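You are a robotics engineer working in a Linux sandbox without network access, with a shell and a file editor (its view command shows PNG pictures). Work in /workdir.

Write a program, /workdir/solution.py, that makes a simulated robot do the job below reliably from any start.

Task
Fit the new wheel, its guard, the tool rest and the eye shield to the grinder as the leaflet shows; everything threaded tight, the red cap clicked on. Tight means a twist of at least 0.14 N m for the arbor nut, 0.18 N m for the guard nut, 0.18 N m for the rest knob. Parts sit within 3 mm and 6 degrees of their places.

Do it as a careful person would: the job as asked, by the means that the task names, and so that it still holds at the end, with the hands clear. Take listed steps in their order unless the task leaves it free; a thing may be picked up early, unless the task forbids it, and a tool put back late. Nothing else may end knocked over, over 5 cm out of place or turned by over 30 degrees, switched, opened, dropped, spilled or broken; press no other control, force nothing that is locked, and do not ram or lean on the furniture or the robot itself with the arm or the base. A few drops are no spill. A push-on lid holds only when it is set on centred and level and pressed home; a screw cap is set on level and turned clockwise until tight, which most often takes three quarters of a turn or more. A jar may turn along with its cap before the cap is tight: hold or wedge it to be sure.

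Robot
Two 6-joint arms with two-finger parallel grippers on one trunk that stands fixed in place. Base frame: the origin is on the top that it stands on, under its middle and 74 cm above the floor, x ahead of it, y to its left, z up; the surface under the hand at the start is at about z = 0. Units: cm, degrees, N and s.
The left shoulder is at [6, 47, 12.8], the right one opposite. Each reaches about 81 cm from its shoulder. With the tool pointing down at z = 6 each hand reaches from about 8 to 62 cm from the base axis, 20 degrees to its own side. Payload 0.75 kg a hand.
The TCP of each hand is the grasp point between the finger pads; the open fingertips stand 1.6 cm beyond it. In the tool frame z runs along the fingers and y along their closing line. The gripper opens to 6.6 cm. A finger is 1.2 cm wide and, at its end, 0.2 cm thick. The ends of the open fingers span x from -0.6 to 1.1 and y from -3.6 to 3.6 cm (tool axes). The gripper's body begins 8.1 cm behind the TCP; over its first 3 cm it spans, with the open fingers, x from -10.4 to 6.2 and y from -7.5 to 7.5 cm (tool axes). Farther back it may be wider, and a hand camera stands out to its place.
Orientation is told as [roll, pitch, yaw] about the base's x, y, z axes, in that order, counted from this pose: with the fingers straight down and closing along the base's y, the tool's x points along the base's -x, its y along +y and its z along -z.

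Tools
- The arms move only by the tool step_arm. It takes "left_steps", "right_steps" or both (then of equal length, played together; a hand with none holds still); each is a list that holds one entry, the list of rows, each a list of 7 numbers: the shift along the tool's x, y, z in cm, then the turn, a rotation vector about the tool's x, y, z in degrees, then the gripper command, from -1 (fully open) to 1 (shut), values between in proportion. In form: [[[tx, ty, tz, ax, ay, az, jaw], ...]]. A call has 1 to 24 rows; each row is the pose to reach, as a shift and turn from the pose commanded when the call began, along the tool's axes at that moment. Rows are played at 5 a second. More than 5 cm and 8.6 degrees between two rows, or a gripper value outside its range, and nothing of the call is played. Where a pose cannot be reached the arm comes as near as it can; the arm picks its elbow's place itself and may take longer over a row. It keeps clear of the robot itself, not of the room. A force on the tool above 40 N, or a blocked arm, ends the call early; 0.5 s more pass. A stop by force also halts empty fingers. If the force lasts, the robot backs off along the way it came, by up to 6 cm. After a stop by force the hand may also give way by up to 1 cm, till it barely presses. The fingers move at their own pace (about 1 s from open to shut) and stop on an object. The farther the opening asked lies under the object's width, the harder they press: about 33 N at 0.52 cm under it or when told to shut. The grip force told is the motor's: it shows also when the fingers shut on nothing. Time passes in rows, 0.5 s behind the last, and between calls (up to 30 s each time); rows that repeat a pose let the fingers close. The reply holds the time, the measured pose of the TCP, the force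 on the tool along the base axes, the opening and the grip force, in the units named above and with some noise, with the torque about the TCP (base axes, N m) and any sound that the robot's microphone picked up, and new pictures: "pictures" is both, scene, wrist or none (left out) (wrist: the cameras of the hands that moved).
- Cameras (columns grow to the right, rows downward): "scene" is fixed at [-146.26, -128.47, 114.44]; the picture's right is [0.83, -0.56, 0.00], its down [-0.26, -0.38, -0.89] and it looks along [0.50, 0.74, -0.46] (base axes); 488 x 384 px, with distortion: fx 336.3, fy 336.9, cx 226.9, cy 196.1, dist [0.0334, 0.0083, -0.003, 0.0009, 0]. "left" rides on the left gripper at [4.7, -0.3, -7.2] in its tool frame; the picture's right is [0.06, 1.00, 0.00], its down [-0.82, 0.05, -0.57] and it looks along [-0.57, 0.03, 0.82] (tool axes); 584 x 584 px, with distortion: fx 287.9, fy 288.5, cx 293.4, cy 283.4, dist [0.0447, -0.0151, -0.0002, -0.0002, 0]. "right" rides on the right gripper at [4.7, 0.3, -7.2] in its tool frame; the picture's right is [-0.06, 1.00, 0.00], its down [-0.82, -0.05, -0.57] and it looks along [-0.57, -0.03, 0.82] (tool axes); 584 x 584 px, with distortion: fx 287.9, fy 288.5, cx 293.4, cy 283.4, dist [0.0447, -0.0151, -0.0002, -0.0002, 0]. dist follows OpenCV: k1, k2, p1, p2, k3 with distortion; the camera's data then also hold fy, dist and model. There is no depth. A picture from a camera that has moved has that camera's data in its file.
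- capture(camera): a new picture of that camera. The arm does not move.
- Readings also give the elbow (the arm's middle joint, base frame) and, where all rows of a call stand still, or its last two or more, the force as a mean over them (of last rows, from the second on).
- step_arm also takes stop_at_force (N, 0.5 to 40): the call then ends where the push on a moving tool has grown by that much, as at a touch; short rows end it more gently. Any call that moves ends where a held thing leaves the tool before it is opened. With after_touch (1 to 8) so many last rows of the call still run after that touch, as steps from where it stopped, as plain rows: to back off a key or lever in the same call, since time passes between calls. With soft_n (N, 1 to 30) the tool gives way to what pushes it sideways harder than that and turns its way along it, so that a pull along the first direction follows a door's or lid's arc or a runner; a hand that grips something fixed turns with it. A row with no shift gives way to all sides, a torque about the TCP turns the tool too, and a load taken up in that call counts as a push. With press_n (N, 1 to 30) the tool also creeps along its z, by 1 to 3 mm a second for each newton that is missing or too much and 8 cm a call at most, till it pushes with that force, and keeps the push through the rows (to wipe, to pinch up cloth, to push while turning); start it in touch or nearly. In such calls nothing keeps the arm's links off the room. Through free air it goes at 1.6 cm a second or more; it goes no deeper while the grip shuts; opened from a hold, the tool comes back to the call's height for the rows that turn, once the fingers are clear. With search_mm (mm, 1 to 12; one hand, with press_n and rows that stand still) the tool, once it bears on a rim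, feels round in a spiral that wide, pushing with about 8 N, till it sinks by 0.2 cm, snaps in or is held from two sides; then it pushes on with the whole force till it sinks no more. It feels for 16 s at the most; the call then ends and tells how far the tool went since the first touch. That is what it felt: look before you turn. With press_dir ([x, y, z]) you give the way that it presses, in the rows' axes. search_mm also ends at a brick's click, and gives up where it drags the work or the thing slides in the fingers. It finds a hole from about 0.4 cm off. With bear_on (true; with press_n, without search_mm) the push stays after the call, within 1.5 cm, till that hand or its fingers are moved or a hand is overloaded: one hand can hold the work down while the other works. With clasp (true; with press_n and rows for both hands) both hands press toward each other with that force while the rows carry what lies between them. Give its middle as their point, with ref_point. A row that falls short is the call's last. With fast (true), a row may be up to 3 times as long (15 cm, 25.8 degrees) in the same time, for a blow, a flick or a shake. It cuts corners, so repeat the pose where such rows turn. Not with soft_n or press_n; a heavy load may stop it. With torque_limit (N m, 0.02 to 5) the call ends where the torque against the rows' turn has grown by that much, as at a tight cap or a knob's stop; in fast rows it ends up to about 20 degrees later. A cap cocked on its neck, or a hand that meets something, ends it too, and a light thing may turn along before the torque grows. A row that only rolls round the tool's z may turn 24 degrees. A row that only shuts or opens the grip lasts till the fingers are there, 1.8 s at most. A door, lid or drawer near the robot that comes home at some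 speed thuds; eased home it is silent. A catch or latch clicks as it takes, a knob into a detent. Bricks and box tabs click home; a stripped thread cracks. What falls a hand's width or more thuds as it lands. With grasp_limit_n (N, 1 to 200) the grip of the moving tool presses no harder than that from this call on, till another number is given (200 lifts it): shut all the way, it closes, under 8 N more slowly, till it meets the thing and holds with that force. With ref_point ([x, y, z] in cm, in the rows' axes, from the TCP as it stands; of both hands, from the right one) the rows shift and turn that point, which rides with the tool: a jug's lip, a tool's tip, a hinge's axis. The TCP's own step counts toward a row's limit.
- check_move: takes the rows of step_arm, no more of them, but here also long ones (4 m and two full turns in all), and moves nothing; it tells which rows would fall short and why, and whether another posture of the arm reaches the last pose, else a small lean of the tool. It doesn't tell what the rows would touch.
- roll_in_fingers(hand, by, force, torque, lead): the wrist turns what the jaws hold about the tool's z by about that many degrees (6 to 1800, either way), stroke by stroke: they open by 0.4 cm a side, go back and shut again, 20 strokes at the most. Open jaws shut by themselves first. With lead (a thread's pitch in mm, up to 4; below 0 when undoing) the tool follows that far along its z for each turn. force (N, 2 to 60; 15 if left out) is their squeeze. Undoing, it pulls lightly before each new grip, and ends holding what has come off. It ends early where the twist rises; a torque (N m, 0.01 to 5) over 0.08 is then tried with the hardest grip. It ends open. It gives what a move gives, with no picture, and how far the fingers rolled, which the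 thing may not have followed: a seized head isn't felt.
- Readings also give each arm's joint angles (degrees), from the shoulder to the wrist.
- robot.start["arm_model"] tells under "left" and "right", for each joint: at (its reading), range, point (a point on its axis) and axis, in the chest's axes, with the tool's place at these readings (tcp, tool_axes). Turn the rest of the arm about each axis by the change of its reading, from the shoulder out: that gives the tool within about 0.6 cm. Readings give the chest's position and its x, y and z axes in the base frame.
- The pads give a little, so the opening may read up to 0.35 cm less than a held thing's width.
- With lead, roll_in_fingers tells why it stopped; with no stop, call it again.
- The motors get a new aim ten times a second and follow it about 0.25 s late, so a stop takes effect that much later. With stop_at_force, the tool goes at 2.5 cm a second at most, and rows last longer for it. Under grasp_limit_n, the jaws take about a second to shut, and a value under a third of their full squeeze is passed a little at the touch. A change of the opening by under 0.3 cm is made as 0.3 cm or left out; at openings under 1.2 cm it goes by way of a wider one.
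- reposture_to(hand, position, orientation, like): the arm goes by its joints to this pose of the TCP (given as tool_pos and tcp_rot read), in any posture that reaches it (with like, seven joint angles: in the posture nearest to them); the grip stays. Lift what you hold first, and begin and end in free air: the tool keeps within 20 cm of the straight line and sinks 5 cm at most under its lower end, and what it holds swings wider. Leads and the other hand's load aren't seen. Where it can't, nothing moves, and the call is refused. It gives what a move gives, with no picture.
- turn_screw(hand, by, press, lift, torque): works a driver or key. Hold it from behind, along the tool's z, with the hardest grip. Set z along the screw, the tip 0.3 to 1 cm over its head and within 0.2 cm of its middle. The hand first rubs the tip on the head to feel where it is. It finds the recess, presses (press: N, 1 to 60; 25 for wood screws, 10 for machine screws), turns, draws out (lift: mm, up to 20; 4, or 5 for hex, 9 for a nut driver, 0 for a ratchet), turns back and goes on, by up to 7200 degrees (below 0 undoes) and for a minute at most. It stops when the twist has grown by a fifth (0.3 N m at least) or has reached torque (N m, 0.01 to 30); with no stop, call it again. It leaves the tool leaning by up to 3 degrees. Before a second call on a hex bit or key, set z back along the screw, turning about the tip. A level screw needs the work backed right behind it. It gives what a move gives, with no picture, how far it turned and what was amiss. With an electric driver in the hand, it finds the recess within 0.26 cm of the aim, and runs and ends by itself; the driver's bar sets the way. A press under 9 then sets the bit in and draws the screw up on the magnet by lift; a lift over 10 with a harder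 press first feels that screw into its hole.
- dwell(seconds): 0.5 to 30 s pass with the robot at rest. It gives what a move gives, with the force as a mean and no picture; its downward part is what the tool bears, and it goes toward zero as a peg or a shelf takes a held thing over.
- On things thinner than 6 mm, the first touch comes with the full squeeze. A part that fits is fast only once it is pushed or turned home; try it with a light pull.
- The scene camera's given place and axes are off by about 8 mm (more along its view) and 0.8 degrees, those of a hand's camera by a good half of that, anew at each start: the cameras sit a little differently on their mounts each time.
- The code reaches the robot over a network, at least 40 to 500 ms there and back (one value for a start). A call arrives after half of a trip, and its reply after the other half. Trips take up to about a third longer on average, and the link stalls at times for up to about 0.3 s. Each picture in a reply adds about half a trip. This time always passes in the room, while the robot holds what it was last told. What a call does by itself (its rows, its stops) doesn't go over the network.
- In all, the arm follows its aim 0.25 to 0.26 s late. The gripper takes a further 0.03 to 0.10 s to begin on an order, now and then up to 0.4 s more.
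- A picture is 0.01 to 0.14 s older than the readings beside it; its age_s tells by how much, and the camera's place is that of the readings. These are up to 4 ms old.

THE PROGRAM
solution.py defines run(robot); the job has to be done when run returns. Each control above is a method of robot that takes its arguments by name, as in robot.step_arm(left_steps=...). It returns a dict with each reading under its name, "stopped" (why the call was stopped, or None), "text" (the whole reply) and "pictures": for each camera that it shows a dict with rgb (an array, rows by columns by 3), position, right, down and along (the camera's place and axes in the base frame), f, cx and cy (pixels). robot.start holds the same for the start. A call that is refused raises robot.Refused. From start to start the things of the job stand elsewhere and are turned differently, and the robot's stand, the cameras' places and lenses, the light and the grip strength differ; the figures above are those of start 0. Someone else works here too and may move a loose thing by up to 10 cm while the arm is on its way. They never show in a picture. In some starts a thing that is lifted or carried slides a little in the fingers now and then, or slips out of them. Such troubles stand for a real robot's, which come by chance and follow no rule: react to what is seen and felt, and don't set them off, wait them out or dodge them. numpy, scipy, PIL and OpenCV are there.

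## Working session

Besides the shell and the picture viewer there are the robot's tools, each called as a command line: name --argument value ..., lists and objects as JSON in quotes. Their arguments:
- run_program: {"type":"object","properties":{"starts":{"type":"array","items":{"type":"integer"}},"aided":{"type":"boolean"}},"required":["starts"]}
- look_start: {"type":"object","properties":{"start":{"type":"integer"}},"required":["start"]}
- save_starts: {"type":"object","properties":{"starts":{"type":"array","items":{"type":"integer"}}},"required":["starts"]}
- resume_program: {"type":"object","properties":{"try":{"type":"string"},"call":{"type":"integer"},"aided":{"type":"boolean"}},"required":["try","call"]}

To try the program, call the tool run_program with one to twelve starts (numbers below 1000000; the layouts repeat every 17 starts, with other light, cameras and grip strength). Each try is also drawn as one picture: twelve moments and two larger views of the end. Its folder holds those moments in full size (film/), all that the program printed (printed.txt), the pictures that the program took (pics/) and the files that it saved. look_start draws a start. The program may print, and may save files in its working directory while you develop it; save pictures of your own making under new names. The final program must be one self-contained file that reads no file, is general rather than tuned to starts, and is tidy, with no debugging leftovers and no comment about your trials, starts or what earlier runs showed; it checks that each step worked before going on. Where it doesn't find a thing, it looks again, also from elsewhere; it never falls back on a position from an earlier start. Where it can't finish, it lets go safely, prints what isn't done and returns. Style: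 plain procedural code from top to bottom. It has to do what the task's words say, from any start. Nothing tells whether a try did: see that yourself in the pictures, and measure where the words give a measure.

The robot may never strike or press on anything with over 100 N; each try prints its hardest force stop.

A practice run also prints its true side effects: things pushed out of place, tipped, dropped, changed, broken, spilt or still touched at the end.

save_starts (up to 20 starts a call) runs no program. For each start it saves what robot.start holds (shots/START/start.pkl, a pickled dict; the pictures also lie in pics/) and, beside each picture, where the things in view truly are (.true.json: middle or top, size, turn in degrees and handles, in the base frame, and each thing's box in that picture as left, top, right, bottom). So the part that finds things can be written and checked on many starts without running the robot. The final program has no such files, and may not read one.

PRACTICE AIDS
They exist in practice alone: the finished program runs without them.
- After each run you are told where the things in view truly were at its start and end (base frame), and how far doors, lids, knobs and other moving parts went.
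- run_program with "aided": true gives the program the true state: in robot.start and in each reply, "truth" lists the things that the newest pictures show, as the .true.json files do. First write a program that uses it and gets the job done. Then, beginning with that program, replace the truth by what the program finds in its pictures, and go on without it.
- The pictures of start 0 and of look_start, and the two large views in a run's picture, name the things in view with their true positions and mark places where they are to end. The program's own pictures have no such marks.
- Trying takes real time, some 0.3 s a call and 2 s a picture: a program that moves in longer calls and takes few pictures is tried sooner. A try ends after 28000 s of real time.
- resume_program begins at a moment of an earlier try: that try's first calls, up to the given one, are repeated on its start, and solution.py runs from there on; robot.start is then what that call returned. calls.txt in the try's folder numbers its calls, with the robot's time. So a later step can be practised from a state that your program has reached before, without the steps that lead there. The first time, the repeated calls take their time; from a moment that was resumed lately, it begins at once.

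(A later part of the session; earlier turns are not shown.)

```bash
cd /workdir; wc -l src/* dev/*; cat dev/build.sh; cat src/t1_job.py; cat dev/dbg.py
```

```text
   169 src/s1_kin.py
   128 src/s2a_solids.py
    23 src/s2b_hand.py
    76 src/s2c_models.py
    60 src/s3_cam.py
   151 src/s3b_fit.py
   138 src/s4_cal.py
   204 src/s5_find.py
   173 src/s6_room.py
   155 src/s6b_move.py
   188 src/s7_plan.py
   108 src/s8_survey.py
   300 src/s9_handle.py
   119 src/t1_job.py
     3 dev/align.pkl
    25 dev/base0.py
     3 dev/build.sh
     0 dev/cal0.pkl
     0 dev/cal1.pkl
     2 dev/cal10.pkl
     0 dev/cal11.pkl
     1 dev/cal12.pkl
     1 dev/cal13.pkl
     0 dev/cal14.pkl
     1 dev/cal15.pkl
     0 dev/cal16.pkl
     0 dev/cal2.pkl
     0 dev/cal3.pkl
     0 dev/cal4.pkl
     2 dev/cal5.pkl
     1 dev/cal6.pkl
     0 dev/cal7.pkl
     0 dev/cal8.pkl
     0 dev/cal9.pkl
    26 dev/camu.py
     8 dev/data.py
    57 dev/dbg.py
    10 dev/detect_all.py
    17 dev/e1.py
    35 dev/e2.py
     8 dev/e3.py
     9 dev/e4.py
     8 dev/e5.py
    27 dev/e6.py
    16 dev/fit_close.py
    47 dev/fit_finger.py
    25 dev/fit_grinder.py
    41 dev/fit_parts.py
     5 dev/gp.pkl
   104 dev/load.py
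     5 dev/lp.pkl
     7 dev/m.py
    10 dev/mkstate.py
    21 dev/mont.py
     3 dev/o.sh
    89 dev/sfm.py
   183 dev/truth.pkl
    31 dev/x2.py
    70 dev/x_base.py
    98 dev/x_survey.py
    12 dev/z.py
    10 dev/zr.py
  3013 total
#!/bin/sh
# usage: build.sh [extra files...]  -> solution.py
cd /workdir; cat src/[st]*.py "$@" > solution.py; python -m py_compile solution.py
def screw_down(robot, hand, step, seat):
    """Sets the held nut on its thread and turns it down, stroke by stroke, till it is tight. Returns whether it is."""
    arm, kind, level = arms[hand], step[0], step[3][0]
    (pitch, twist), opening = THREADS[kind], arm['grasp']['width'] + 2 * THREAD_GAP + .5 * (kind == 'knob')
    park(robot, other(hand))
    first, last = swing(hand, seat[0], tool_for(hand, seat), opening, things())
    say('swing', first, last)  # DBG
    tool = tool_for(hand, at_height(seat, height_of(hand)))
    play(robot, {hand: commands_for(hand, arc(hand, seat[0], tool, first, height_of(hand) - level - .6))})
    seat = seat[0], rot_z(first) @ seat[1]
    sink(robot, hand, seat, level - .3, .08, .08)
    limit = twist + .12
    for stroke in range(40):
        if not arm['part']:
            return False
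        drop = pitch * (first - last) / 360
        turn = arc(hand, seat[0], tool_for(hand, at_height(seat, level - .2 * (stroke < 2))), last - first, drop)
        reply = play(robot, with_jaws(hand, 0., commands_for(hand, turn, True)), torque_limit=limit)
        say(' turned', stroke, round(level, 2), pp(held_pose(hand), seat), forces(hand), truth(kind, seat[0]))  # DBG
        if reply['stopped'] and 'torque' in reply['stopped'] and stroke > 1:
            dump(f'tight{len(CALLS)}')
            if not ESCALATE or limit > .9:
                return True
            limit += .2
        level = max(seat[0][2], level - drop)
        tool = compose(at_height(seat, level), arm['grasp']['pose'])
        back = heading(tool[1][:, 1]) - heading(tool_pose(hand)[1][:, 1])
        back = (back + 30.) % 360. - 30.
        reply = play(robot, with_jaws(hand, opening, commands_for(hand, arc(hand, seat[0], about(seat[0], tool, -back), back, 0.))),
                     **({'still': 1, 'pictures': 'wrist'} if stroke % 4 == 1 else {}))
        say(' back', round(back), tool_pose(hand)[0] - tool[0], truth(kind, seat[0]))  # DBG
        if stroke % 4 == 1:
            pose, agreement = inspect(robot, hand, kind, at_height(seat, level), reply)
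            say(' nut', round(agreement, 2), pp(pose, seat), pose[0][2])  # DBG
            if agreement > SEEN:
                level = np.clip(pose[0][2], seat[0][2], step[3][0])
        hold = compose(invert(tool_pose(hand)), at_height(seat, level))
        arm['hold'] = shifted(hold, (0., (invert(arm['grasp']['pose'])[0] - hold[0])[1], 0.))
    return False


def press_home(robot, hand, step, seat):
    """Pushes the held cap onto the post till it clicks. Returns whether it has."""
    sink(robot, hand, seat, step[3][0] + .45, .3, 0.)
    for depth, radius in ((.45, .1), (.9, .05), (1.3, 0.), (1.7, 0.)):
        if arms[hand]['part']:
            reply = sink(robot, hand, seat, step[3][0] - depth, .06, radius)
            say('  cap', truth('cap'))  # DBG
            if 'click' in reply['text']:
                return True
    return arms[hand]['part'] is not None


# ----------------------------------------------------------------------------- the job

def is_seated(kind, pose, seat):
    off = pose_error(pose, seat)
    return norm(off[:2]) < .3 and highest_hole(kind, pose) < seat[0][2] + .25 and norm(off[3:5]) < 4.5


def fit_held(robot, hand, step, seat):
    """Sets the held part on its pin, lets go and looks at it. Returns whether it sits in its place."""
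    arm, kind, part = arms[hand], step[0], arms[hand]['part']
    for attempt in range(6):
        if not arm['part'] or not aim(robot, hand, step, seat):
            return False
        if kind in THREADS or kind == 'cap':
            down = (screw_down if kind in THREADS else press_home)(robot, hand, step, seat)
        else:
            down = lower(robot, hand, step, seat, .11 + .025 * attempt)
        say('down', down)  # DBG
        if arm['part'] and not down:
            continue
        slipped, grasp = arm['part'] is None, arm['grasp']
        turn = held_pose(hand)[1]
        reply = let_go(robot, hand, THREAD_GAP if kind in THREADS else EASE, still=2, pictures='wrist')
        pose, agreement = inspect(robot, hand, kind, (seat[0], rot_z(heading(turn[:, 0]))) if kind in THREADS else seat, reply)
        say('seen', round(agreement, 2), pp(pose, seat), truth(kind, seat[0]))  # DBG
        if slipped:
            scene['lost'].pop()
        if agreement > SEEN and is_seated(kind, pose, seat):
            scene['fitted'].append({'kind': kind, 'pose': (seat[0], pose[1]) if kind == 'knob' else seat})
            return True
        if agreement < SEEN or norm((pose[0] - seat[0])[:2]) > .6:
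            scene['lost'].append((kind, seat[0]))
            return False
        if kind in THREADS:
            return False
        glide(robot, hand, [backed(compose(pose, grasp['pose']), 2.2)], .7)
        grip(robot, hand, part, grasp, pose)
    return False


def do_step(robot, step):
    """Fetches a part and fits it, finding it again if it has moved or slipped. Returns whether it is fitted."""
    kind = step[0]
    for _ in range(7):
        while scene['lost']:
            search_near(robot, *scene['lost'].pop())
        if all(part['kind'] != kind for part in scene['loose']):
            return False
        move = plan_move(step)
        if move['cost'] == math.inf:
            say('no plan')  # DBG
            return False
        hand = move['hand']
        say('=====', kind, round(move['cost'], 2), hand, move['grasp']['tilt'], pp(move['stand']), move.get('staged', ''), round(time.time() - T0), round(time.process_time()))  # DBG
        park(robot, other(hand))
        if not pick_up(robot, move):
            continue
        say('picked', forces(hand), pp(arms[hand]['hold'], invert(move['grasp']['pose'])))  # DBG
        seat = seat_of(step)[0], move['to'][1]
        if move.get('staged'):
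            put_down(robot, hand, move['to'], invert(arms[hand]['hold']))
        elif bring(robot, hand, step, seat) and fit_held(robot, hand, step, seat):
            return True
        if arms[hand]['part'] and not set_aside(robot, hand) and arms[hand]['part']:
            return False
    return False


import pickle,time,os
np.set_printoptions(precision=2,suppress=True,linewidth=200)
OUT=open('out.txt','w'); CALLS=[]; T0=time.time()
def say(*a): print(len(CALLS),*a,file=OUT,flush=True)
class Spy:
    def __init__(s,r): s.r=r; s.start=r.start; s.Refused=r.Refused; s.last=r.start
    def __getattr__(s,n):
        f=getattr(s.r,n)
        def g(**k):
            r=f(**k); CALLS.append((n,{a:b for a,b in k.items() if not a.endswith('_steps')},[h for h in HANDS if h+'_steps' in k],{h:arms[h]['command'] for h in HANDS},{a:b for a,b in r.items() if a not in('pictures','text')}))
            if 'time' in r and n!='capture': s.last=r
            odd={a:r[a] for a in r if not a.startswith(('left_','right_','chest')) and 'joints allow' not in a and a not in('text','truth','pictures','time','stops so far') and r[a] is not None}
            if odd and n!='capture': say('  !',n,odd.get('stopped') or odd)
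            return r
        return g
def dump(name='state'):
    strip=lambda T:[(('GRINDER' if m is GRINDER else 'LEAFLET' if m is LEAFLET else 'LEAFLET_FOOT'),p) for m,p in T[3:]]
    pickle.dump(dict(cal=calibration,scene={**scene,'fixed':strip(scene['fixed'])},arms=arms,tone=table_tone,n=len(CALLS)),open(name+'.pkl','wb'))
def restore(f):
    d=pickle.load(open(f,'rb')); calibration.update(d['cal']); table_tone.update(d['tone']); [arms[h].update(d['arms'][h]) for h in HANDS]; scene.update(d['scene']); scene['fixed']=ROBOT+[(globals()[n],p) for n,p in d['scene']['fixed']]
def savecalls(): pickle.dump(CALLS,open('calls.pkl','wb'))
def shot(name,view,T,others=(),k=1.5):
    im=cv2.resize(view['rgb'][...,::-1],None,fx=k,fy=k,interpolation=cv2.INTER_CUBIC); im=(255*(im/255.)**.75).astype(np.uint8)
    for t,col in T:
        for p in (project(view,visible_edges(view,t,[x for u,_ in T if u is not t for x in u]+list(others))[0])+.5)*k-.5: cv2.circle(im,(int(p[0]*16),int(p[1]*16)),8,col,-1,cv2.LINE_AA,4)
    cv2.imwrite(name+'.jpg',im[::-1,::-1],[1,88])
def keepviews(name,views,**k): pickle.dump(dict(views=views,**k),open(name+'.pkl','wb'))
NAME={'guard back':'guard back','shaft collar':'collar','wheel flange':'flange','wheel bush':'bush','new grinding wheel':'wheel','guard sleeve':'sleeve','guard hood':'hood','tool rest':'tool rest','spark guard':'spark guard','eye shield':'eye shield','arbor nut':'arbor nut','guard nut':'guard nut','peg board':'peg board','post cap':'cap','rest knob':'knob','motor bearing':'bearing','wheel block':'block'}
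def pp(pose,rel=None):
    if rel is not None: return f"{pose[0]-rel[0]} rot {vec_of(pose[1]@rel[1].T).round(1)}"
    return f"{pose[0]} l{lean_of(pose):.1f} y{yaw_of(pose):.0f}"
def truth(kind,near=None):
    T=[t for t in CALLS[-1][4].get('truth',[]) if NAME.get(t['name'])==kind]
    if near is not None: T=sorted(T,key=lambda t:norm(np.array(t['centre'])-near))[:1]
    return 'true '+' '.join(f"{t['centre'][:2]} z{t['foot_top_z'][0]} y{t['yaw']:.0f} t{t['tilt']}" for t in T)
def forces(h):
    r=[c[4] for c in CALLS if 'time' in c[4] and h+'_wrist_force' in c[4]][-1]; return f"F {np.array(r[h+'_wrist_force'])} T {np.array(r[h+'_ft_torque'])} w {r[h+'_gripper_width']} g {r[h+'_finger_force']}"
def shots(name,views,hand,thing=None):
    thing=thing or (SHAPES[arms[hand]['part']['kind']],held_pose(hand))
    keepviews(f'{name}{len(CALLS):03d}',views,pose=thing[1],arms=arms,cal=calibration,fitted=scene['fitted'],grinder=scene['grinder'],kind=[k for k in SHAPES if SHAPES[k] is thing[0]][0])
def begin(robot):
    note(robot.start)
    for h in HANDS: settle_command(robot,h)
    V=survey(robot); say('cal',calibrate(V)); say(learn_scene(V),time.time()-T0); keepviews('survey',V)
    W=list(WANTED); [W.remove(p['kind']) for p in scene['loose'] if p['kind'] in W]; say('missing',W)
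    for h in HANDS: park(robot,h)
    dump(); say('dumped state')
def layout(robot):
    T=pickle.load(open('/workdir/dev/truth.pkl','rb')); S=robot.start['truth']
    return max(range(17),key=lambda s:sum(any(t['name']==u['name'] and norm(np.array(t['centre'])-u['centre'])<1.5 for u in T[s]) for t in S))
ESCALATE=False
def steps(robot,L):
    for i in L:
        ok=do_step(robot,STEPS[i]); say('STEP',i,STEPS[i][0],ok); dump(f'after{i}'); savecalls()
        if not ok and (arms['left']['part'] or arms['right']['part'] or i<15): return
```

```bash
cd /workdir; cat src/s9_handle.py
```

```text
# ----------------------------------------------------------------------------- picking up and putting down

def close_up(robot, hand, reply, part, pose, reach):
    """Fits the part in the hand's picture. Returns its pose and how well edges and colour agree."""
    view, others = look(robot, hand, reply), things(part)
    pose, agreement = fit_standing([view], part['kind'], pose, others, reach)
    share = tone_share([view], part['kind'], pose, others)
    say('  close', round(agreement, 2), round(share, 2), pp(pose), truth(part['kind'], pose[0]))  # DBG
    shots('pick', [view], None, (SHAPES[part['kind']], pose))  # DBG
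    return pose, agreement * min(1., .5 + share / .3)


def grip(robot, hand, part, grasp, pose):
    """Brings the open fingers the last way round the part and shuts them. Returns whether they hold it."""
    arm, tool = arms[hand], compose(pose, grasp['pose'])
    glide(robot, hand, [backed(tool, .7)], .4)
    for _ in range(3):
        glide(robot, hand, [tool], .2, True)
        miss = tool_pose(hand)[0] - tool[0]
        say('  near', miss, forces(hand))  # DBG
        if norm(miss[:2]) < .25 and miss[2] < .12:
            break
    play(robot, with_jaws(hand, 0.))
    hold = compose(invert(tool_pose(hand)), pose)
    if abs(arm['opening'] + .15 - grasp['width']) < .55:
        arm.update(part=part, grasp=grasp, hold=shifted(hold, (0., (invert(grasp['pose'])[0] - hold[0])[1], 0.)))
    return arm['part'] is not None


def pick_up(robot, move):
    """Looks at the part twice on the way to it, grips it and lifts it. Returns whether it is held."""
    hand, part, grasp, arm = move['hand'], move['part'], move['grasp'], arms[move['hand']]
    arm.update(asked=OPEN, trim=np.zeros(6))
    reply = travel(robot, hand, backed(compose(move['stand'], grasp['pose']), BACK_OFF), still=2, pictures='wrist')
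    if not reply:
        failed_picks.append((hand, compose(move['stand'], grasp['pose'])))
        return False
    start = tool_pose(hand)
    pose, score = close_up(robot, hand, reply, part, move['stand'], 1.2)
    there = score > (.2 if part.get('checked') else .36)
    if there:
        arm['asked'] = move['opening']
        reply = glide(robot, hand, [backed(compose(pose, grasp['pose']), 2.2)], .9, still=1, pictures='wrist')
        pose, second = close_up(robot, hand, reply, part, pose, .4)
        there = second > (.4 if part.get('checked') else .65) * score
    scene['loose'] = [loose for loose in scene['loose'] if loose is not part]
    if there and grip(robot, hand, part, grasp, pose):
        glide(robot, hand, lift_path(tool_pose(hand), pose), .7)
    else:
        scene['lost'].append((part['kind'], pose[0]))
        failed_picks.extend([(hand, compose(pose, grasp['pose']))] * there)
        play(robot, with_jaws(hand, move['opening'], commands_for(hand, line_of(hand, [start], 1.))))
    return arm['part'] is not None


def tool_for(hand, pose):
    return compose(pose, invert(arms[hand]['hold']))


def at_height(pose, height):
    return np.r_[pose[0][:2], height], pose[1]


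def height_of(hand):
    return held_pose(hand)[0][2]


def let_go(robot, hand, gap=EASE, **options):
    """Opens the fingers a little and draws the hand back."""
    arm, lifted = arms[hand], shifted(tool_pose(hand), .7 * UP)
    arm['part'] = None
    away = commands_for(hand, line_of(hand, [lifted, backed(lifted, BACK_OFF - 1.)], .7), True)
    return play(robot, with_jaws(hand, min(OPEN, arm['grasp']['width'] + 2 * gap), away), **options)


def put_down(robot, hand, pose, grasp_at):
    """Sets the held part down on the table, with the tool at a pose in the part's frame. Returns whether it stands there."""
    arm, tool = arms[hand], compose(pose, grasp_at)
    balls = np.vstack([part_balls(arm['part']['kind'], arm['hold']), hand_balls(arm['opening'])])
    tool = shifted(tool, (pose[0][2] - (tool[0] + balls[:, :3] @ tool[1].T)[:, 2].min()) * UP)
    if not travel(robot, hand, shifted(tool, 3. * UP)):
        return False
    glide(robot, hand, [shifted(tool, .8 * UP)], .5)
    for _ in range(3):
        if arm['part'] and tool_pose(hand)[0][2] > tool[0][2] + .05 and arm['force'][2] < 9.:
            glide(robot, hand, [shifted(tool, -.15 * UP)], .2, True)
    if not arm['part']:
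        return False
    scene['loose'].append({'kind': arm['part']['kind'], 'pose': (np.r_[held_pose(hand)[0][:2], pose[0][2]], pose[1])})
    let_go(robot, hand)
    return True


def set_aside(robot, hand):
    """Puts the held part on some free place of the table, level if the hand can do that. Returns whether it stands there."""
    arm, kind = arms[hand], arms[hand]['part']['kind']
    park(robot, other(hand))
    for grasp in (dict(arm['grasp'], pose=invert(arm['hold'])), arm['grasp']):
        for spot in free_spots(kind, things()):
            for yaw in np.arange(0., 360., 30.) if 0 < LOOKS[kind][1] < 4 else (0.,):
                cost, stand, _ = picks(hand, kind, upright(*spot, yaw), [grasp], things())[0]
                if cost < 3. and arm['part'] and put_down(robot, hand, stand, grasp['pose']):
                    return True
    return False


# ----------------------------------------------------------------------------- watching the work

SEEN = .36


def watch_pose(hand, target, worker_poses, part_thing):
    """Where the free hand sees best what the other one does at the target."""
    worker = other(hand)
    bodies = [arm_things(worker, inverse(worker, pose)) for pose in worker_poses]
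    shape, (origin, axes) = part_thing
    rim = origin + shape['edges'][::len(shape['edges']) // 40, :3] @ axes.T
    points = np.vstack([rim[~hidden_by([part_thing], rim + (0, 0, .03), rim.mean(0) + 30 * UP)][:30], np.linspace(target - .6 * UP, target + UP, 12)])
    first_sight = (target - compose(worker_poses[0], camera_mount(worker, calibration[worker]))[0])[:2]
    options = [(cost / 3 + (distance / 18) ** 2 + 1.5 * math.cos(math.radians(azimuth - heading(first_sight))) ** 2 + abs(tilt - 30) / 30, pose, eye)
               for cost, azimuth, tilt, distance, pose, eye in viewpoints(hand, target, (18., 30., 42.), (15., 18., 22., 27., 34.))]
    best = math.inf, None
    for cost, pose, eye in sorted(options, key=lambda option: option[0]):
        if cost < best[0]:
            hidden = behind_fingers({'tool': pose, 'pose': (eye, None), 'opening': OPEN}, points)
            cost += 3 * (hidden | hidden_by(bodies[0][:1] + assembly(), points + .04 * UP, eye)).mean()
            if cost < best[0] and clearance(hand_balls(OPEN, 3), [pose], things() + sum(bodies, []))[0] > 1.7:
                best = cost, pose
    return best[1]


def anchor(view, others):
    """Sets the view's pose right against the grinder and what is fitted to it."""
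    top = shifted(scene['grinder'], 15. * UP)
    pose = search(sights_of([view], assembly(), others, 6.), top, step_grid((.3, .1), (.3, .1), (.3, .1)))
    view['pose'] = compose(compose(top, invert(pose)), view['pose'])
    pose, agreement, _ = refine(sights_of([view], assembly(), others), top, [.15, .15, .15, .25, .25, .25], (2.5, 1.5))
    view['pose'] = compose(compose(top, invert(pose)), view['pose'])
    view['tool'] = compose(view['pose'], invert(camera_mount(view['hand'], calibration[view['hand']])))
    return agreement


def work_views(robot, hand, reply, kind, pose):
    """The working hand's view and, if it watches, the other's; both set right against the grinder."""
    views = [look(robot, hand, reply)] + ([look(robot, other(hand))] if arms[other(hand)]['watching'] else [])
    for view in views:
        anchor(view, [(SHAPES[kind], pose)] + arm_things(other(view['hand']))[:1])
    return views


def fit_at_grinder(views, kind, pose, guesses):
    """Fits a part at the grinder; each guess tells by which steps it may be off, the likeliest first.

    Returns its pose and how well its edges agree.
    """
    shape, bodies, found = SHAPES[kind], [arm_things(other(view['hand']))[:1] for view in views], []

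    def sights(at):
        return [(view, *visible_edges(view, [(shape, at)], assembly() + body, 1.5, int(140 + 30 * shape['high'][0]))) for view, body in zip(views, bodies)]

    for rank, ways in enumerate(guesses):
        for start in starting_turns(kind, pose):
            spread = np.vstack([ways, np.r_[0, 0, 0, 9. * UP]]) if kind == 'knob' else ways
            fit = home_in(sights(start), start, spread)
            for reaches in ((3., 2.), (2., 1.5)):
                fit, agreement, _ = refine(sights(fit), fit, spread, reaches, start)
            if kind == 'knob':
                fit = fit[0], fit[1] @ rot_z(yaw_of(pose) - yaw_of(fit))
            found.append((agreement - .02 * rank, agreement, fit))
    say('   fits', [round(entry[1], 2) for entry in found])  # DBG
    return max(found, key=lambda entry: entry[0])[:0:-1]


def slide_ways(hand, size):
    """The steps by which the held part is likely to be off: a little every way, more where it can slide between the fingers."""
    (origin, _), (position, axes), turns = held_pose(hand), tool_pose(hand), LOOKS[arms[hand]['part']['kind']][1] > 0
    pivot = np.r_[np.radians(np.cross(axes[:, 1], origin - position - axes @ FINGERTIP)), axes[:, 1]]
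    slides = [np.r_[.2 * axes[:, 0], 0, 0, 0], np.r_[.15 * axes[:, 2], 0, 0, 0], 3. * pivot, np.r_[0, 0, 0, 2. * turns * UP]]
    return np.vstack([size * np.array(slides), np.diag([.1, .1, .1, .4, .4, 0.])[:5]])


def trim_arm(hand, view):
    """Takes up the arm's remaining error as a view that was set right against the grinder tells it."""
    arms[hand]['trim'][:3] += np.linalg.solve(jacobian(hand, joints(hand))[:3, :3], view['tool'][0] - tool_pose(hand)[0])


def measure_held(robot, hand, reply=None):
    """Corrects the part's hold by what the hands see. Returns how well its edges agree, and by how much the hold was off."""
    kind = arms[hand]['part']['kind']
    views = work_views(robot, hand, reply, kind, held_pose(hand))
    trim_arm(hand, views[0])
    pose, agreement = fit_at_grinder(views, kind, held_pose(hand), [slide_ways(hand, size) for size in (.15, 1., 2., 4.)])
    change = pose_error(pose, held_pose(hand))
    arms[hand]['hold'] = compose(invert(tool_pose(hand)), pose)
    say('measured', round(agreement, 2), change, pp(pose), truth(kind, pose[0]))  # DBG
    shots('aim', views, hand)  # DBG
    return agreement, norm(change[:3]) + norm(change[3:]) / 12


def inspect(robot, hand, kind, pose, reply=None):
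    """Looks for a part near a pose at the grinder. Returns its pose and how well its edges agree."""
    views, turns = work_views(robot, hand, reply, kind, pose), LOOKS[kind][1] > 0
    guesses = [size * np.diag([.03, .03, .15, .7, .7, 1. * turns]) for size in (1., 3., 7.)]
    pose, agreement = fit_at_grinder(views, kind, pose, [np.diag([.025, .025, .2, .2, .2, 0.])] if kind in THREADS else guesses)
    shots('seen', views, None, (SHAPES[kind], pose))  # DBG
    return pose, agreement


# ----------------------------------------------------------------------------- setting a part on its pin

def bring(robot, hand, step, seat):
    """Carries the held part over its pin and sets the other hand to watch. Returns whether it is there."""
    kind, entry, watcher = step[0], step[3][0], other(hand)
    hover = at_height(seat, max(entry + 2.7, 19.8))
    if not travel(robot, hand, tool_for(hand, hover)) or not arms[hand]['part']:
        return False
    poses = [tool_for(hand, at_height(seat, height)) for height in (entry + .5, hover[0][2], seat[0][2])]
    watch = watch_pose(watcher, at_height(seat, entry)[0], poses + [backed(poses[-1], BACK_OFF)], (SHAPES[kind], at_height(seat, entry + .5)))
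    arms[watcher]['watching'] = watch is not None and travel(robot, watcher, watch) is not None
    return arms[hand]['part'] is not None


def badly_held(hand, step, seat):
    """Whether the part has slid so far in the fingers that it had better be gripped anew."""
    off = compose(arms[hand]['grasp']['pose'], arms[hand]['hold'])
    tools = [tool_for(hand, at_height(seat, height)) for height in (step[3][0] + 1.5, seat[0][2])]
    return lean_of(off) > 16. or norm(off[0]) > 1.3 or max(strain(hand, tool) for tool in tools) == math.inf


def aim(robot, hand, step, seat):
    """Holds the part over its pin till both cameras agree with where it is thought to be. Returns whether they do."""
    for _ in range(4):
        reply = glide(robot, hand, [tool_for(hand, at_height(seat, step[3][0] + 1.4))], .4, still=1, pictures='wrist')
        if not arms[hand]['part']:
            return False
        agreement, change = measure_held(robot, hand, reply)
        say('aim', pp(held_pose(hand), seat), forces(hand))  # DBG
        if badly_held(hand, step, seat):
            return False
        if change < .45 and agreement > SEEN:
            return True
    return False


def sink(robot, hand, seat, height, speed, radius, **options):
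    """Lowers the held part to a height while the wrist stirs it a little, so that its holes find their pins."""
    start = height_of(hand)
    count, path = int(np.clip((start - height) / speed + 1, 3, 22)), []
    for row in range(1, count + 1):
        q = inverse(hand, tool_for(hand, at_height(seat, start + (height - start) * row / count)))
        if q is not None:
            size, weight = radius * min(1., row / 5, count - row), np.array([50., 50., 7., 1.5, 1.5, 5.])
            stir = size * np.array([math.cos(.9 * row), math.sin(.9 * row), 0., 0., 0., 4. * math.sin(1.45 * row)])
            system = np.vstack([jacobian(hand, q) * weight[:, None], np.diag([8., 60., 20., 1., 1., 1.])])
            path.append(q + np.linalg.lstsq(system, np.r_[stir * weight, np.zeros(6)], rcond=None)[0])
    reply = play(robot, {hand: commands_for(hand, path or [joints(hand)], True)}, **options)
    say('  sink', round(height, 2), pp(held_pose(hand), seat), forces(hand))  # DBG
    return reply


def lowest_release(hand, step, seat):
    """How far down the fingers can follow the part and still open."""
    heights = seat[0][2] + np.arange(0., 1.25, .1)
    room = clearance(hand_balls(arms[hand]['grasp']['width'] + 2 * EASE), [tool_for(hand, at_height(seat, height)) for height in heights], things())
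    return heights[np.argmax(room > min(-.06, room.max() - .05))]


def highest_hole(kind, pose):
    return max((pose[0] + pose[1] @ (*hole, 0.))[2] for hole in HOLES.get(kind, [(0., 0.)]))


def lower(robot, hand, step, seat, radius):
    """Takes the part down its pin, checking at each narrow place that it has passed. Returns whether it has."""
    arm, kind, floor = arms[hand], step[0], lowest_release(hand, step, seat)
    say('  floor', floor - seat[0][2])  # DBG
    for gate in step[3]:
        if arm['part'] and height_of(hand) > gate + .7:
            sink(robot, hand, seat, gate + .45, .3, 0.)
        if arm['part']:
            reply = sink(robot, hand, seat, max(gate - .6, floor - .15), .05, radius, still=1, pictures='wrist')
        if arm['part'] and (gate == step[3][0] or LOOKS[kind][1] or height_of(hand) > gate - .4):
            measure_held(robot, hand, reply)
        if not arm['part'] or highest_hole(kind, held_pose(hand)) > max(gate - .22, min(floor + .15, gate - .1)):
            return False
    for _ in range(5):
        height = height_of(hand)
        if arm['part'] and height > floor + .08 and arm['force'][2] < 11.:
            sink(robot, hand, seat, max(height - 2.2, floor + .3) if height > floor + .7 else floor - .1, .22, .04)
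    return arm['part'] is not None


def arc(hand, centre, tool, angle, drop):
    """Joint angles, one a row, that turn the tool about an upright pin and lower it meanwhile."""
    shares = np.linspace(0., 1., math.ceil(abs(angle) / 7.4 + .01) + 1)[1:]
    path = [inverse(hand, about(centre, tool, share * angle, share * drop)) for share in shares]
    return [q for q in path if q is not None] or [joints(hand)]
```

```bash
cd /workdir; cat src/s7_plan.py src/s6b_move.py
```

```text
# ----------------------------------------------------------------------------- the job and how its parts are held

SHAFT = (0., 0.)
# In the leaflet's order: the kind, where it goes in the grinder's frame, its height there, and the heights at which it meets something on the way.
STEPS = [('bearing', SHAFT, 11.9, (SHAFT_TIP, 13.8)), ('guard back', SHAFT, PLATE, (STUD_TIP,)), ('collar', SHAFT, 13., (SHAFT_TIP, 13.8)),
         ('flange', SHAFT, 14., (SHAFT_TIP,)), ('bush', SHAFT, 14.8, (SHAFT_TIP,)), ('wheel', SHAFT, 14.8, (SHAFT_TIP, 16.4)),
         ('flange', SHAFT, 16.4, (SHAFT_TIP,)), ('arbor nut', SHAFT, 17.2, (SHAFT_TIP,)), *[('sleeve', stud, 12.9, (STUD_TIP,)) for stud in STUDS],
         ('hood', SHAFT, 12.9, (STUD_TIP, 13.9)), *[('guard nut', stud, 17.7, (STUD_TIP,)) for stud in STUDS],
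         ('tool rest', REST_SCREW, PLATE, (14.1, 13.5)), ('knob', REST_SCREW, 13.3, (14.1,)), ('spark guard', POST, PLATE, (POST_TIP, 18.2)),
         ('eye shield', POST, 13.4, (POST_TIP, 18.2)), ('cap', POST, 18.2, (POST_TIP,))]
# Parts that go over more than one pin, with their holes; threaded parts, with their pitch and the twist asked for (N m).
HOLES = {'guard back': STUDS, 'hood': STUDS, 'tool rest': [(0., 0.), (0., 2.4)]}
THREADS = {'arbor nut': (.18, .14), 'guard nut': (.1, .18), 'knob': (.1, .18)}
# A grip: its middle, the direction of the faces gripped (None: any), their distance, how low the fingers go, and what speaks against it.
GRIPS = {'bearing': [(0., 0., None, 3.5, .3, 0.)], 'guard back': [(0., 0., None, 4.75, .42, 0.)], 'collar': [(0., 0., None, 2.5, .2, 0.)],
         'flange': [(0., 0., None, 4.4, .05, 0.)], 'bush': [(0., 0., None, 2.5, .45, 0.)], 'wheel': [(0., 3.7, 0., 5.1, .95, 0.)],
         'arbor nut': [(0., 0., None, 3., .25, 0.)], 'sleeve': [(0., 0., None, 1.3, 2.8, 0.)], 'hood': [(0., 0., None, 4.4, 4.95, 0.)],
         'guard nut': [(0., 0., None, 2.58, .38, 0.)], 'tool rest': [(.7, 3.985, 0., .47, 3.4, 0.)],
         'knob': [(0., 0., 45., 2.75, 1.2, 0.), (0., 0., None, 2.75, 1.2, 2.)], 'spark guard': [(1.75, -1.75, -45., .28, 2.5, 0.)],
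         'eye shield': [(.15, 0., 0., 1.7, 3.3, 0.), (0., .15, 90., 1.7, 3.3, 0.), (-2.1, -1.76, 40., .3, 3., 1.5)], 'cap': [(0., 0., None, 1.7, .3, 0.)]}
TILTS, FINE_TILTS = (0., 10., 20., 30., 40., 50., -10., -20., -30.), np.arange(-40., 51., 5.)
TURN_STEP, BACK_OFF, EASE, THREAD_GAP = 12., 6., .25, .55
grasp_lists, failed_picks = {}, []


def seat_of(step):
    return compose(scene['grinder'], upright(*step[1], step[2]))


def turns_of(kind):
    repeats = LOOKS[kind][1]
    return np.arange(0., 360., 360. / repeats if repeats else TURN_STEP)


def grasp_pose(grip, azimuth, tilt):
    """The tool's pose in the part's frame. Leaning fingers grip nearer to their lower corner."""
    axes, toward_corner = tool_axes(azimuth, tilt), .28 * np.clip(tilt / 25, -1, 1)
    height = grip[4] + (.52 - abs(toward_corner)) * abs(math.sin(math.radians(tilt)))
    return np.array([grip[0], grip[1], height]) - axes @ (FINGERTIP + (toward_corner, 0., 0.)), axes


def grasps_of(kind, cramped=False):
    """The ways to hold a kind in which the hand stays clear of the part itself; for a cramped place more of them, with less room to spare."""
    if (kind, cramped) not in grasp_lists:
        grasps, repeats = grasp_lists.setdefault((kind, cramped), []), LOOKS[kind][1]
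        for grip in GRIPS[kind]:
            any_side = np.arange(0., 360. / repeats, TURN_STEP) if repeats else np.arange(0., TURN_STEP, 4. if cramped else TURN_STEP)
            for azimuth in any_side if grip[2] is None else (grip[2], grip[2] + 180.):
                for tilt in FINE_TILTS if cramped else TILTS:
                    pose, balls = grasp_pose(grip, azimuth, tilt), hand_balls(min(OPEN, grip[3] + 1.))
                    balls[:, 3] *= balls[:, 2] < 0
                    if clearance(balls, [shifted(pose, 20 * UP)], [(SHAPES[kind], upright(0., 0., 20.))])[0] > -.03:
                        cost = (max(0., abs(tilt) - 10) / 22) ** 2 + .5 * (tilt < 0) + grip[5]
                        grasps.append({'pose': pose, 'width': grip[3], 'tilt': tilt, 'cost': cost, 'leeway': .3 * cramped})
    return grasp_lists[kind, cramped]


def backed(pose, by):
    return shifted(pose, -by * pose[1][:, 2])


def pick_path(tool):
    return [tool, tool, backed(tool, 1.), backed(tool, 2.5), backed(tool, BACK_OFF)]


def lift_path(tool, pose):
    lifted = shifted(tool, (2.2 if .5 < pose[0][2] < 2 else .8) * UP)
    return [lifted, backed(lifted, 2.), backed(lifted, BACK_OFF - 1.)]


def place_path(tool, rise):
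    return [shifted(tool, height * UP) for height in (0., .7, .7 + rise / 3, 2 * rise / 3, rise)] + [backed(tool, 2.), backed(tool, BACK_OFF)]


def rated(hand, kind, pose, grasps, path_of, gaps, obstacles, carried=None):
    """For each grasp its best turn on a part at pose: (cost, the part's pose so turned, opening)."""
    best = [(math.inf, None, None)] * len(grasps)
    for width in {grasp['width'] for grasp in grasps}:
        options = []
        for index, grasp in enumerate(grasps):
            for turn in turns_of(kind) if grasp['width'] == width else ():
                stand = pose[0], pose[1] @ rot_z(turn)
                path = path_of(compose(stand, grasp['pose']))
                cost = strain(hand, path[0])
                cost = cost if cost == math.inf else max(cost, *(strain(hand, tool) for tool in path[3:]))
                if cost < math.inf:
                    cost += sum(4. for side, tool in failed_picks if side == hand and norm(pose_error(tool, path[0]) / (3., 3., 3., 25., 25., 25.)) < 1)
                    options.append((index, stand, path, cost))
        for gap in gaps if options else ():
            opening = min(OPEN, width + 2 * gap)
            rooms = clearance(hand_balls(opening), [tool for option in options for tool in option[2]], obstacles).reshape(len(options), -1) + grasps[0]['leeway']
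            for (index, stand, path, cost), crowded in zip(options, crowding(np.where(rooms[:, 0] > -.12, rooms[:, 1:].min(1), 0.))):
                cost = cost + crowded + 3 * (gaps[0] - gap)
                if (cost < best[index][0] and forearm_room(hand, [inverse(hand, path[0])], obstacles)[0] > 3.9
                        and (carried is None or carried(grasps[index], path[0]))):
                    best[index] = cost, stand, opening
    return best


def picks(hand, kind, pose, grasps, obstacles):
    def carried(grasp, tool):
        return clearance(part_balls(kind, invert(grasp['pose'])), lift_path(tool, pose)[1:], obstacles).min() > .1

    return rated(hand, kind, pose, grasps, pick_path, (.9, .45), obstacles, carried)


def release_pose(step):
    """Where the part is let go: at its seat, or as far down as the fingers can follow it."""
    return shifted(seat_of(step), {'bearing': .4, 'collar': .5, 'wheel': 1.}.get(step[0], 0.) * UP)


def about(centre, tool, angle, drop=0.):
    """The tool's pose turned about an upright pin, and lowered."""
    return centre + rot_z(angle) @ (tool[0] - centre) - drop * UP, rot_z(angle) @ tool[1]


def swing(hand, centre, tool, opening, obstacles):
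    """The angles, anticlockwise and clockwise, up to which the tool can be turned about a pin."""
    angles = np.arange(-168., 169., 6.)
    tools = [about(centre, tool, angle) for angle in angles]
    free = (np.array([strain(hand, pose) for pose in tools]) < 3.5) & (clearance(hand_balls(opening), tools, obstacles) > -.05)
    ends = [6. * np.argmin(np.r_[side, False]) for side in (free[angles > 0], free[angles < 0][::-1])]
    return min(ends[0], max(84., 168. - ends[1])), -min(ends[1], max(84., 168. - ends[0]))


def placings(hand, step, grasps, obstacles):
    """For each grasp its best turn at the grinder. A nut is set on turned back, so that its first stroke is a long one."""
    kind, rise = step[0], max(step[3][0] + 2., 19.6) - release_pose(step)[0][2]
    gap = THREAD_GAP if kind in THREADS else EASE
    found = rated(hand, kind, release_pose(step), grasps, lambda tool: place_path(tool, rise), (gap,), obstacles)
    for index, (cost, stand, opening) in enumerate(found):
        if kind in THREADS and cost < math.inf:
            tool = compose(stand, grasps[index]['pose'])
            first, last = swing(hand, stand[0], tool, opening, obstacles)
            back = max(angle for angle in np.arange(0., .7 * first + 1., 6.) if angle == 0 or strain(hand, about(stand[0], tool, angle, -rise - 1.)) < 3.)
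            found[index] = cost + 250 / (first - last + 5) - 1.4, (stand[0], rot_z(back) @ stand[1]), opening
    return found


def best_move(hand, part, grasps, gives, obstacles):
    """The cheapest way for a hand to take a part with one of the grasps, each of which has its way to give it away."""
    options = sorted(((grasp, give) for grasp, give in zip(grasps, gives) if give[0] < math.inf), key=lambda option: option[0]['cost'] + option[1][0])
    takes = picks(hand, part['kind'], part['pose'], [grasp for grasp, _ in options], obstacles)
    moves = [{'cost': grasp['cost'] + take[0] + give[0], 'hand': hand, 'part': part, 'grasp': grasp, 'stand': take[1], 'opening': take[2], 'to': give[1]}
             for (grasp, give), take in zip(options, takes)]
    return min(moves + [{'cost': math.inf}], key=lambda move: move['cost'])


def free_spots(kind, obstacles):
    """Places between the arms where a part of the kind can be set down; the roomiest and handiest first."""
    radius = np.linalg.norm(SHAPES[kind]['edges'][:, :2], axis=1).max()
    spots = level_grid((12., -36.), (47., 37.), 2., 0.).reshape(-1, 3).astype(float)
    rings = np.vstack([np.c_[circle(reach)[::2], np.full(len(circle(reach)[::2]), height)] for reach in (.1, radius / 2, radius, radius + 3.) for height in (.5, 4., 11.)])
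    room = distance_to(obstacles, spots[:, None] + rings).min(1)
    spots, chosen = spots[room > .3][np.argsort((np.linalg.norm(spots - (24., 0., 0.), axis=1) / 25 - room)[room > .3])], []
    for spot in spots:
        if len(chosen) < 6 and all(norm(spot - before) > 9 for before in chosen):
            chosen.append(spot)
    return chosen


def plan_move(step):
    """The next move toward a step: straight to the grinder if one grasp serves, else to a better place on the table."""
    kind, grasps = step[0], grasps_of(step[0])
    gives = {hand: placings(hand, step, grasps, things()) for hand in HANDS}
    parts = [part for part in scene['loose'] if part['kind'] == kind]
    best = min((best_move(hand, part, grasps, gives[hand], things(part)) for hand in HANDS for part in parts), key=lambda move: move['cost'])
    for cramped, part in ((cramped, part) for cramped in (False, True) for part in parts):
        if best['cost'] < (math.inf if cramped else 5.):
            break
        obstacles, usable = things(part), {}
        for hand in HANDS:
            ways = grasps_of(kind, cramped)
            costs = np.array([way['cost'] + take[0] for way, take in zip(ways, picks(hand, kind, part['pose'], ways, obstacles))])
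            usable[hand] = [ways[index] for index in np.argsort(costs)[:12] if costs[index] < math.inf]
        for spot in free_spots(kind, obstacles) if any(usable.values()) else ():
            for yaw in np.arange(0., 360., 120. if len(grasps) > 100 else 30.) if 0 < LOOKS[kind][1] < 4 else (0.,):
                there = {'kind': kind, 'pose': upright(*spot, yaw)}
                onward = 2.5 + min(best_move(hand, there, grasps, gives[hand], obstacles)['cost'] for hand in HANDS)
                for hand in HANDS if onward < best['cost'] else ():
                    move = best_move(hand, part, usable[hand], picks(hand, kind, there['pose'], usable[hand], obstacles), obstacles)
                    if move['cost'] + onward < best['cost']:
                        best = dict(move, cost=move['cost'] + onward, staged=True)
            if best['cost'] < 6.:
                return best
    return best


# ----------------------------------------------------------------------------- moving the arms

MOST_DROOP = np.array([.2, .8, .8, .5, .6, .3])


def trailing(hand, q):
    """How the soft joints trail their command: by so much under the arm's weight, and by up to so much either way through friction."""
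    elbow, wrist, tool = arm_points(hand, q)
    upper, fore, outer = np.diff([SHOULDER[hand], elbow, wrist, tool[0]], axis=0) @ rot_z(q[0])[:, 0]
    return (np.array([0., .65 - .03 * upper - .051 * fore - .018 * outer, -.33, 0., -.007 * outer, 0.]),
            np.array([.13, .38 + .0157 * (upper + fore + outer), .47, .1, .2, .11]))


def resting_command(hand):
    return forward(hand, arms[hand]['q'] + trailing(hand, arms[hand]['q'])[0])


def note(reply):
    scene['heard'] += re.findall('snap|click', str(reply.get('heard')))
    for hand in HANDS:
        if hand + '_joint angles' in reply:
            arms[hand].update(q=read_joints(reply, hand), opening=float(reply[hand + '_gripper_width']), angles=list(reply[hand + '_joint angles']),
                              force=np.array(reply[hand + '_wrist_force']), torque=np.array(reply[hand + '_ft_torque']))
    return reply


def joints(hand):
    return arms[hand]['q'] + calibration[hand][:6] + arms[hand]['trim']


def tool_pose(hand):
    return forward(hand, joints(hand))


def held_pose(hand):
    return compose(tool_pose(hand), arms[hand]['hold'])


def play(robot, commands, still=0, **options):
    """Sends each hand's commanded poses as rows, in as many calls as that takes."""
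    length = max(len(poses) for poses in commands.values()) + still
    for first in range(0, length, 24):
        steps = {}
        for hand, poses in commands.items():
            poses, (origin, axes) = (poses + poses[-1:] * length)[:length][first:first + 24], arms[hand]['command']
            jaw = min(1., max(-1., 1 - 2 * arms[hand]['asked'] / OPEN))
            steps[hand + '_steps'] = [[[*map(float, (pose[0] - origin) @ axes), *map(float, vec_of(axes.T @ pose[1])), jaw] for pose in poses]]
            arms[hand]['command'] = poses[-1]
        last = first + 24 >= length
        reply = note(robot.step_arm(**steps, **{key: value for key, value in options.items() if last or key != 'pictures'}))
        if 'out of reach' in reply['text']:
            for hand in commands:
                arms[hand]['unsure'] = True
        if reply['stopped']:
            for hand in commands:
                arms[hand].update(command=resting_command(hand), unsure=True, slack=np.zeros(6))
            break
    for hand, arm in arms.items():
        if arm['part'] and (arm['opening'] < arm['grasp']['width'] - .7 or hand in commands and 'left the tool' in (reply['stopped'] or '')):
            lose_part(hand)
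    return reply


def lose_part(hand):
    say('LOST', hand, pp(held_pose(hand)))  # DBG
    scene['lost'].append((arms[hand]['part']['kind'], held_pose(hand)[0]))
    arms[hand]['part'] = None


def commands_for(hand, path, touching=False):
    """Commanded poses that take the soft joints along a path of true joint angles.

    Where the last move ended short in free air, that is put down to weight and made up for; not so after
    a move that may have touched something, or the tool would press ever harder on it.
    """
    arm, q = arms[hand], arms[hand]['q']
    sag, friction = trailing(hand, q)
    lag = inverse(hand, arm['command']) - q - sag
    if not arm['touching']:
        beyond = lag - arm['droop'] - np.where(np.abs(arm['slack']) > .9 * friction, arm['slack'], np.clip(lag - arm['droop'], -friction, friction))
        arm['droop'] = np.clip(arm['droop'] + .45 * beyond, -MOST_DROOP, MOST_DROOP)
    slack, commands = np.clip(lag - arm['droop'], -friction, friction), [arm['command']]
    for goal in np.array(path) - calibration[hand][:6] - arm['trim']:
        sag, friction = trailing(hand, goal)
        slack, q = np.clip(slack + 2.5 * (goal - q), -friction, friction), goal
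        pose = forward(hand, q + sag + slack + arm['droop'])
        step = pose_error(pose, commands[-1])
        count = math.ceil(max(norm(step[:3]) / 4.7, norm(step[3:]) / 8.4, 1e-6))
        commands += [moved(pose, -step * (count - 1 - i) / count) for i in range(count)]
    arm.update(slack=slack, touching=touching)
    return commands[1:]


def paced(hand, corners):
    """Joint angles, one a row, through the corners of a route; slow at its two ends."""
    dense = np.vstack([corners[0]] + [np.linspace(a, b, math.ceil(np.abs(b - a).max() / 2) + 2)[1:] for a, b in zip(corners, corners[1:])])
    steps = np.array([pose_error(forward(hand, b), forward(hand, a)) for a, b in zip(dense, dense[1:])])
    run = np.r_[0, np.cumsum(np.maximum(np.linalg.norm(steps[:, :3], axis=1) / 3.8, np.linalg.norm(steps[:, 3:], axis=1) / 7.8) + 1e-6)]
    count = math.ceil(run[-1] + 2.2)
    pace = np.minimum(1., np.minimum(np.arange(count) + 1.2, count - np.arange(count) - .5) / 2.5)
    return [np.array([np.interp(at, run, column) for column in dense.T]) for at in np.cumsum(pace) / pace.sum() * run[-1]]


def settle_command(robot, hand):
    """Makes the command known exactly again; only in free air."""
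    pose = resting_command(hand)
    angles = Rotation.from_matrix(pose[1] @ TOOL_DOWN.T).as_euler('xyz', degrees=True)
    try:
        note(robot.reposture_to(hand=hand, position=pose[0].tolist(), orientation=angles.tolist(), like=arms[hand]['angles']))
        arms[hand].update(command=pose, unsure=False, slack=np.zeros(6), droop=np.zeros(6))
    except robot.Refused:
        say('refused')  # DBG
        arms[hand]['command'] = arms[hand]['command'] or pose


def travel(robot, hand, pose, **options):
    """Takes the tool to a pose by a clear route. Returns the reply, or None where it did not get there."""
    if arms[hand]['unsure']:
        settle_command(robot, hand)
    goal, arms[hand]['watching'] = inverse(hand, pose), False
    corners = None if goal is None else route(hand, joints(hand), goal, things() + arm_things(other(hand)))
    say('no route', hand, pp(tool_pose(hand)), pp(pose)) if not corners else 0  # DBG
    reply = corners and play(robot, {hand: commands_for(hand, paced(hand, corners))}, **options)
    return reply if reply and not reply['stopped'] else None


def line_of(hand, poses, speed):
    """Joint angles, one a row, that take the tool through poses in straight lines at so many cm a row."""
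    path, start = [], tool_pose(hand)
    for pose in poses:
        step = pose_error(pose, start)
        count = math.ceil(max(norm(step[:3]) / speed, norm(step[3:]) / 6., 1e-6))
        path += [inverse(hand, moved(start, step * (i + 1) / count)) for i in range(count)]
        start = pose
    return [q for q in path if q is not None] or [joints(hand)]


def glide(robot, hand, poses, speed, touching=False, **options):
    return play(robot, {hand: commands_for(hand, line_of(hand, poses, speed), touching)}, **options)


def with_jaws(hand, opening, commands=()):
    """Commands that begin with a row in which only the fingers move."""
    arms[hand]['asked'] = opening
    return {hand: [arms[hand]['command'], *commands]}


def look(robot, hand, reply=None):
    """The hand's view, from the reply where that holds one, else from a new picture."""
    pictures = reply['pictures'] if reply and hand in (reply.get('pictures') or {}) else robot.capture(camera=hand)['pictures']
    return make_view(hand, arms[hand]['q'], arms[hand]['opening'], pictures[hand])
```

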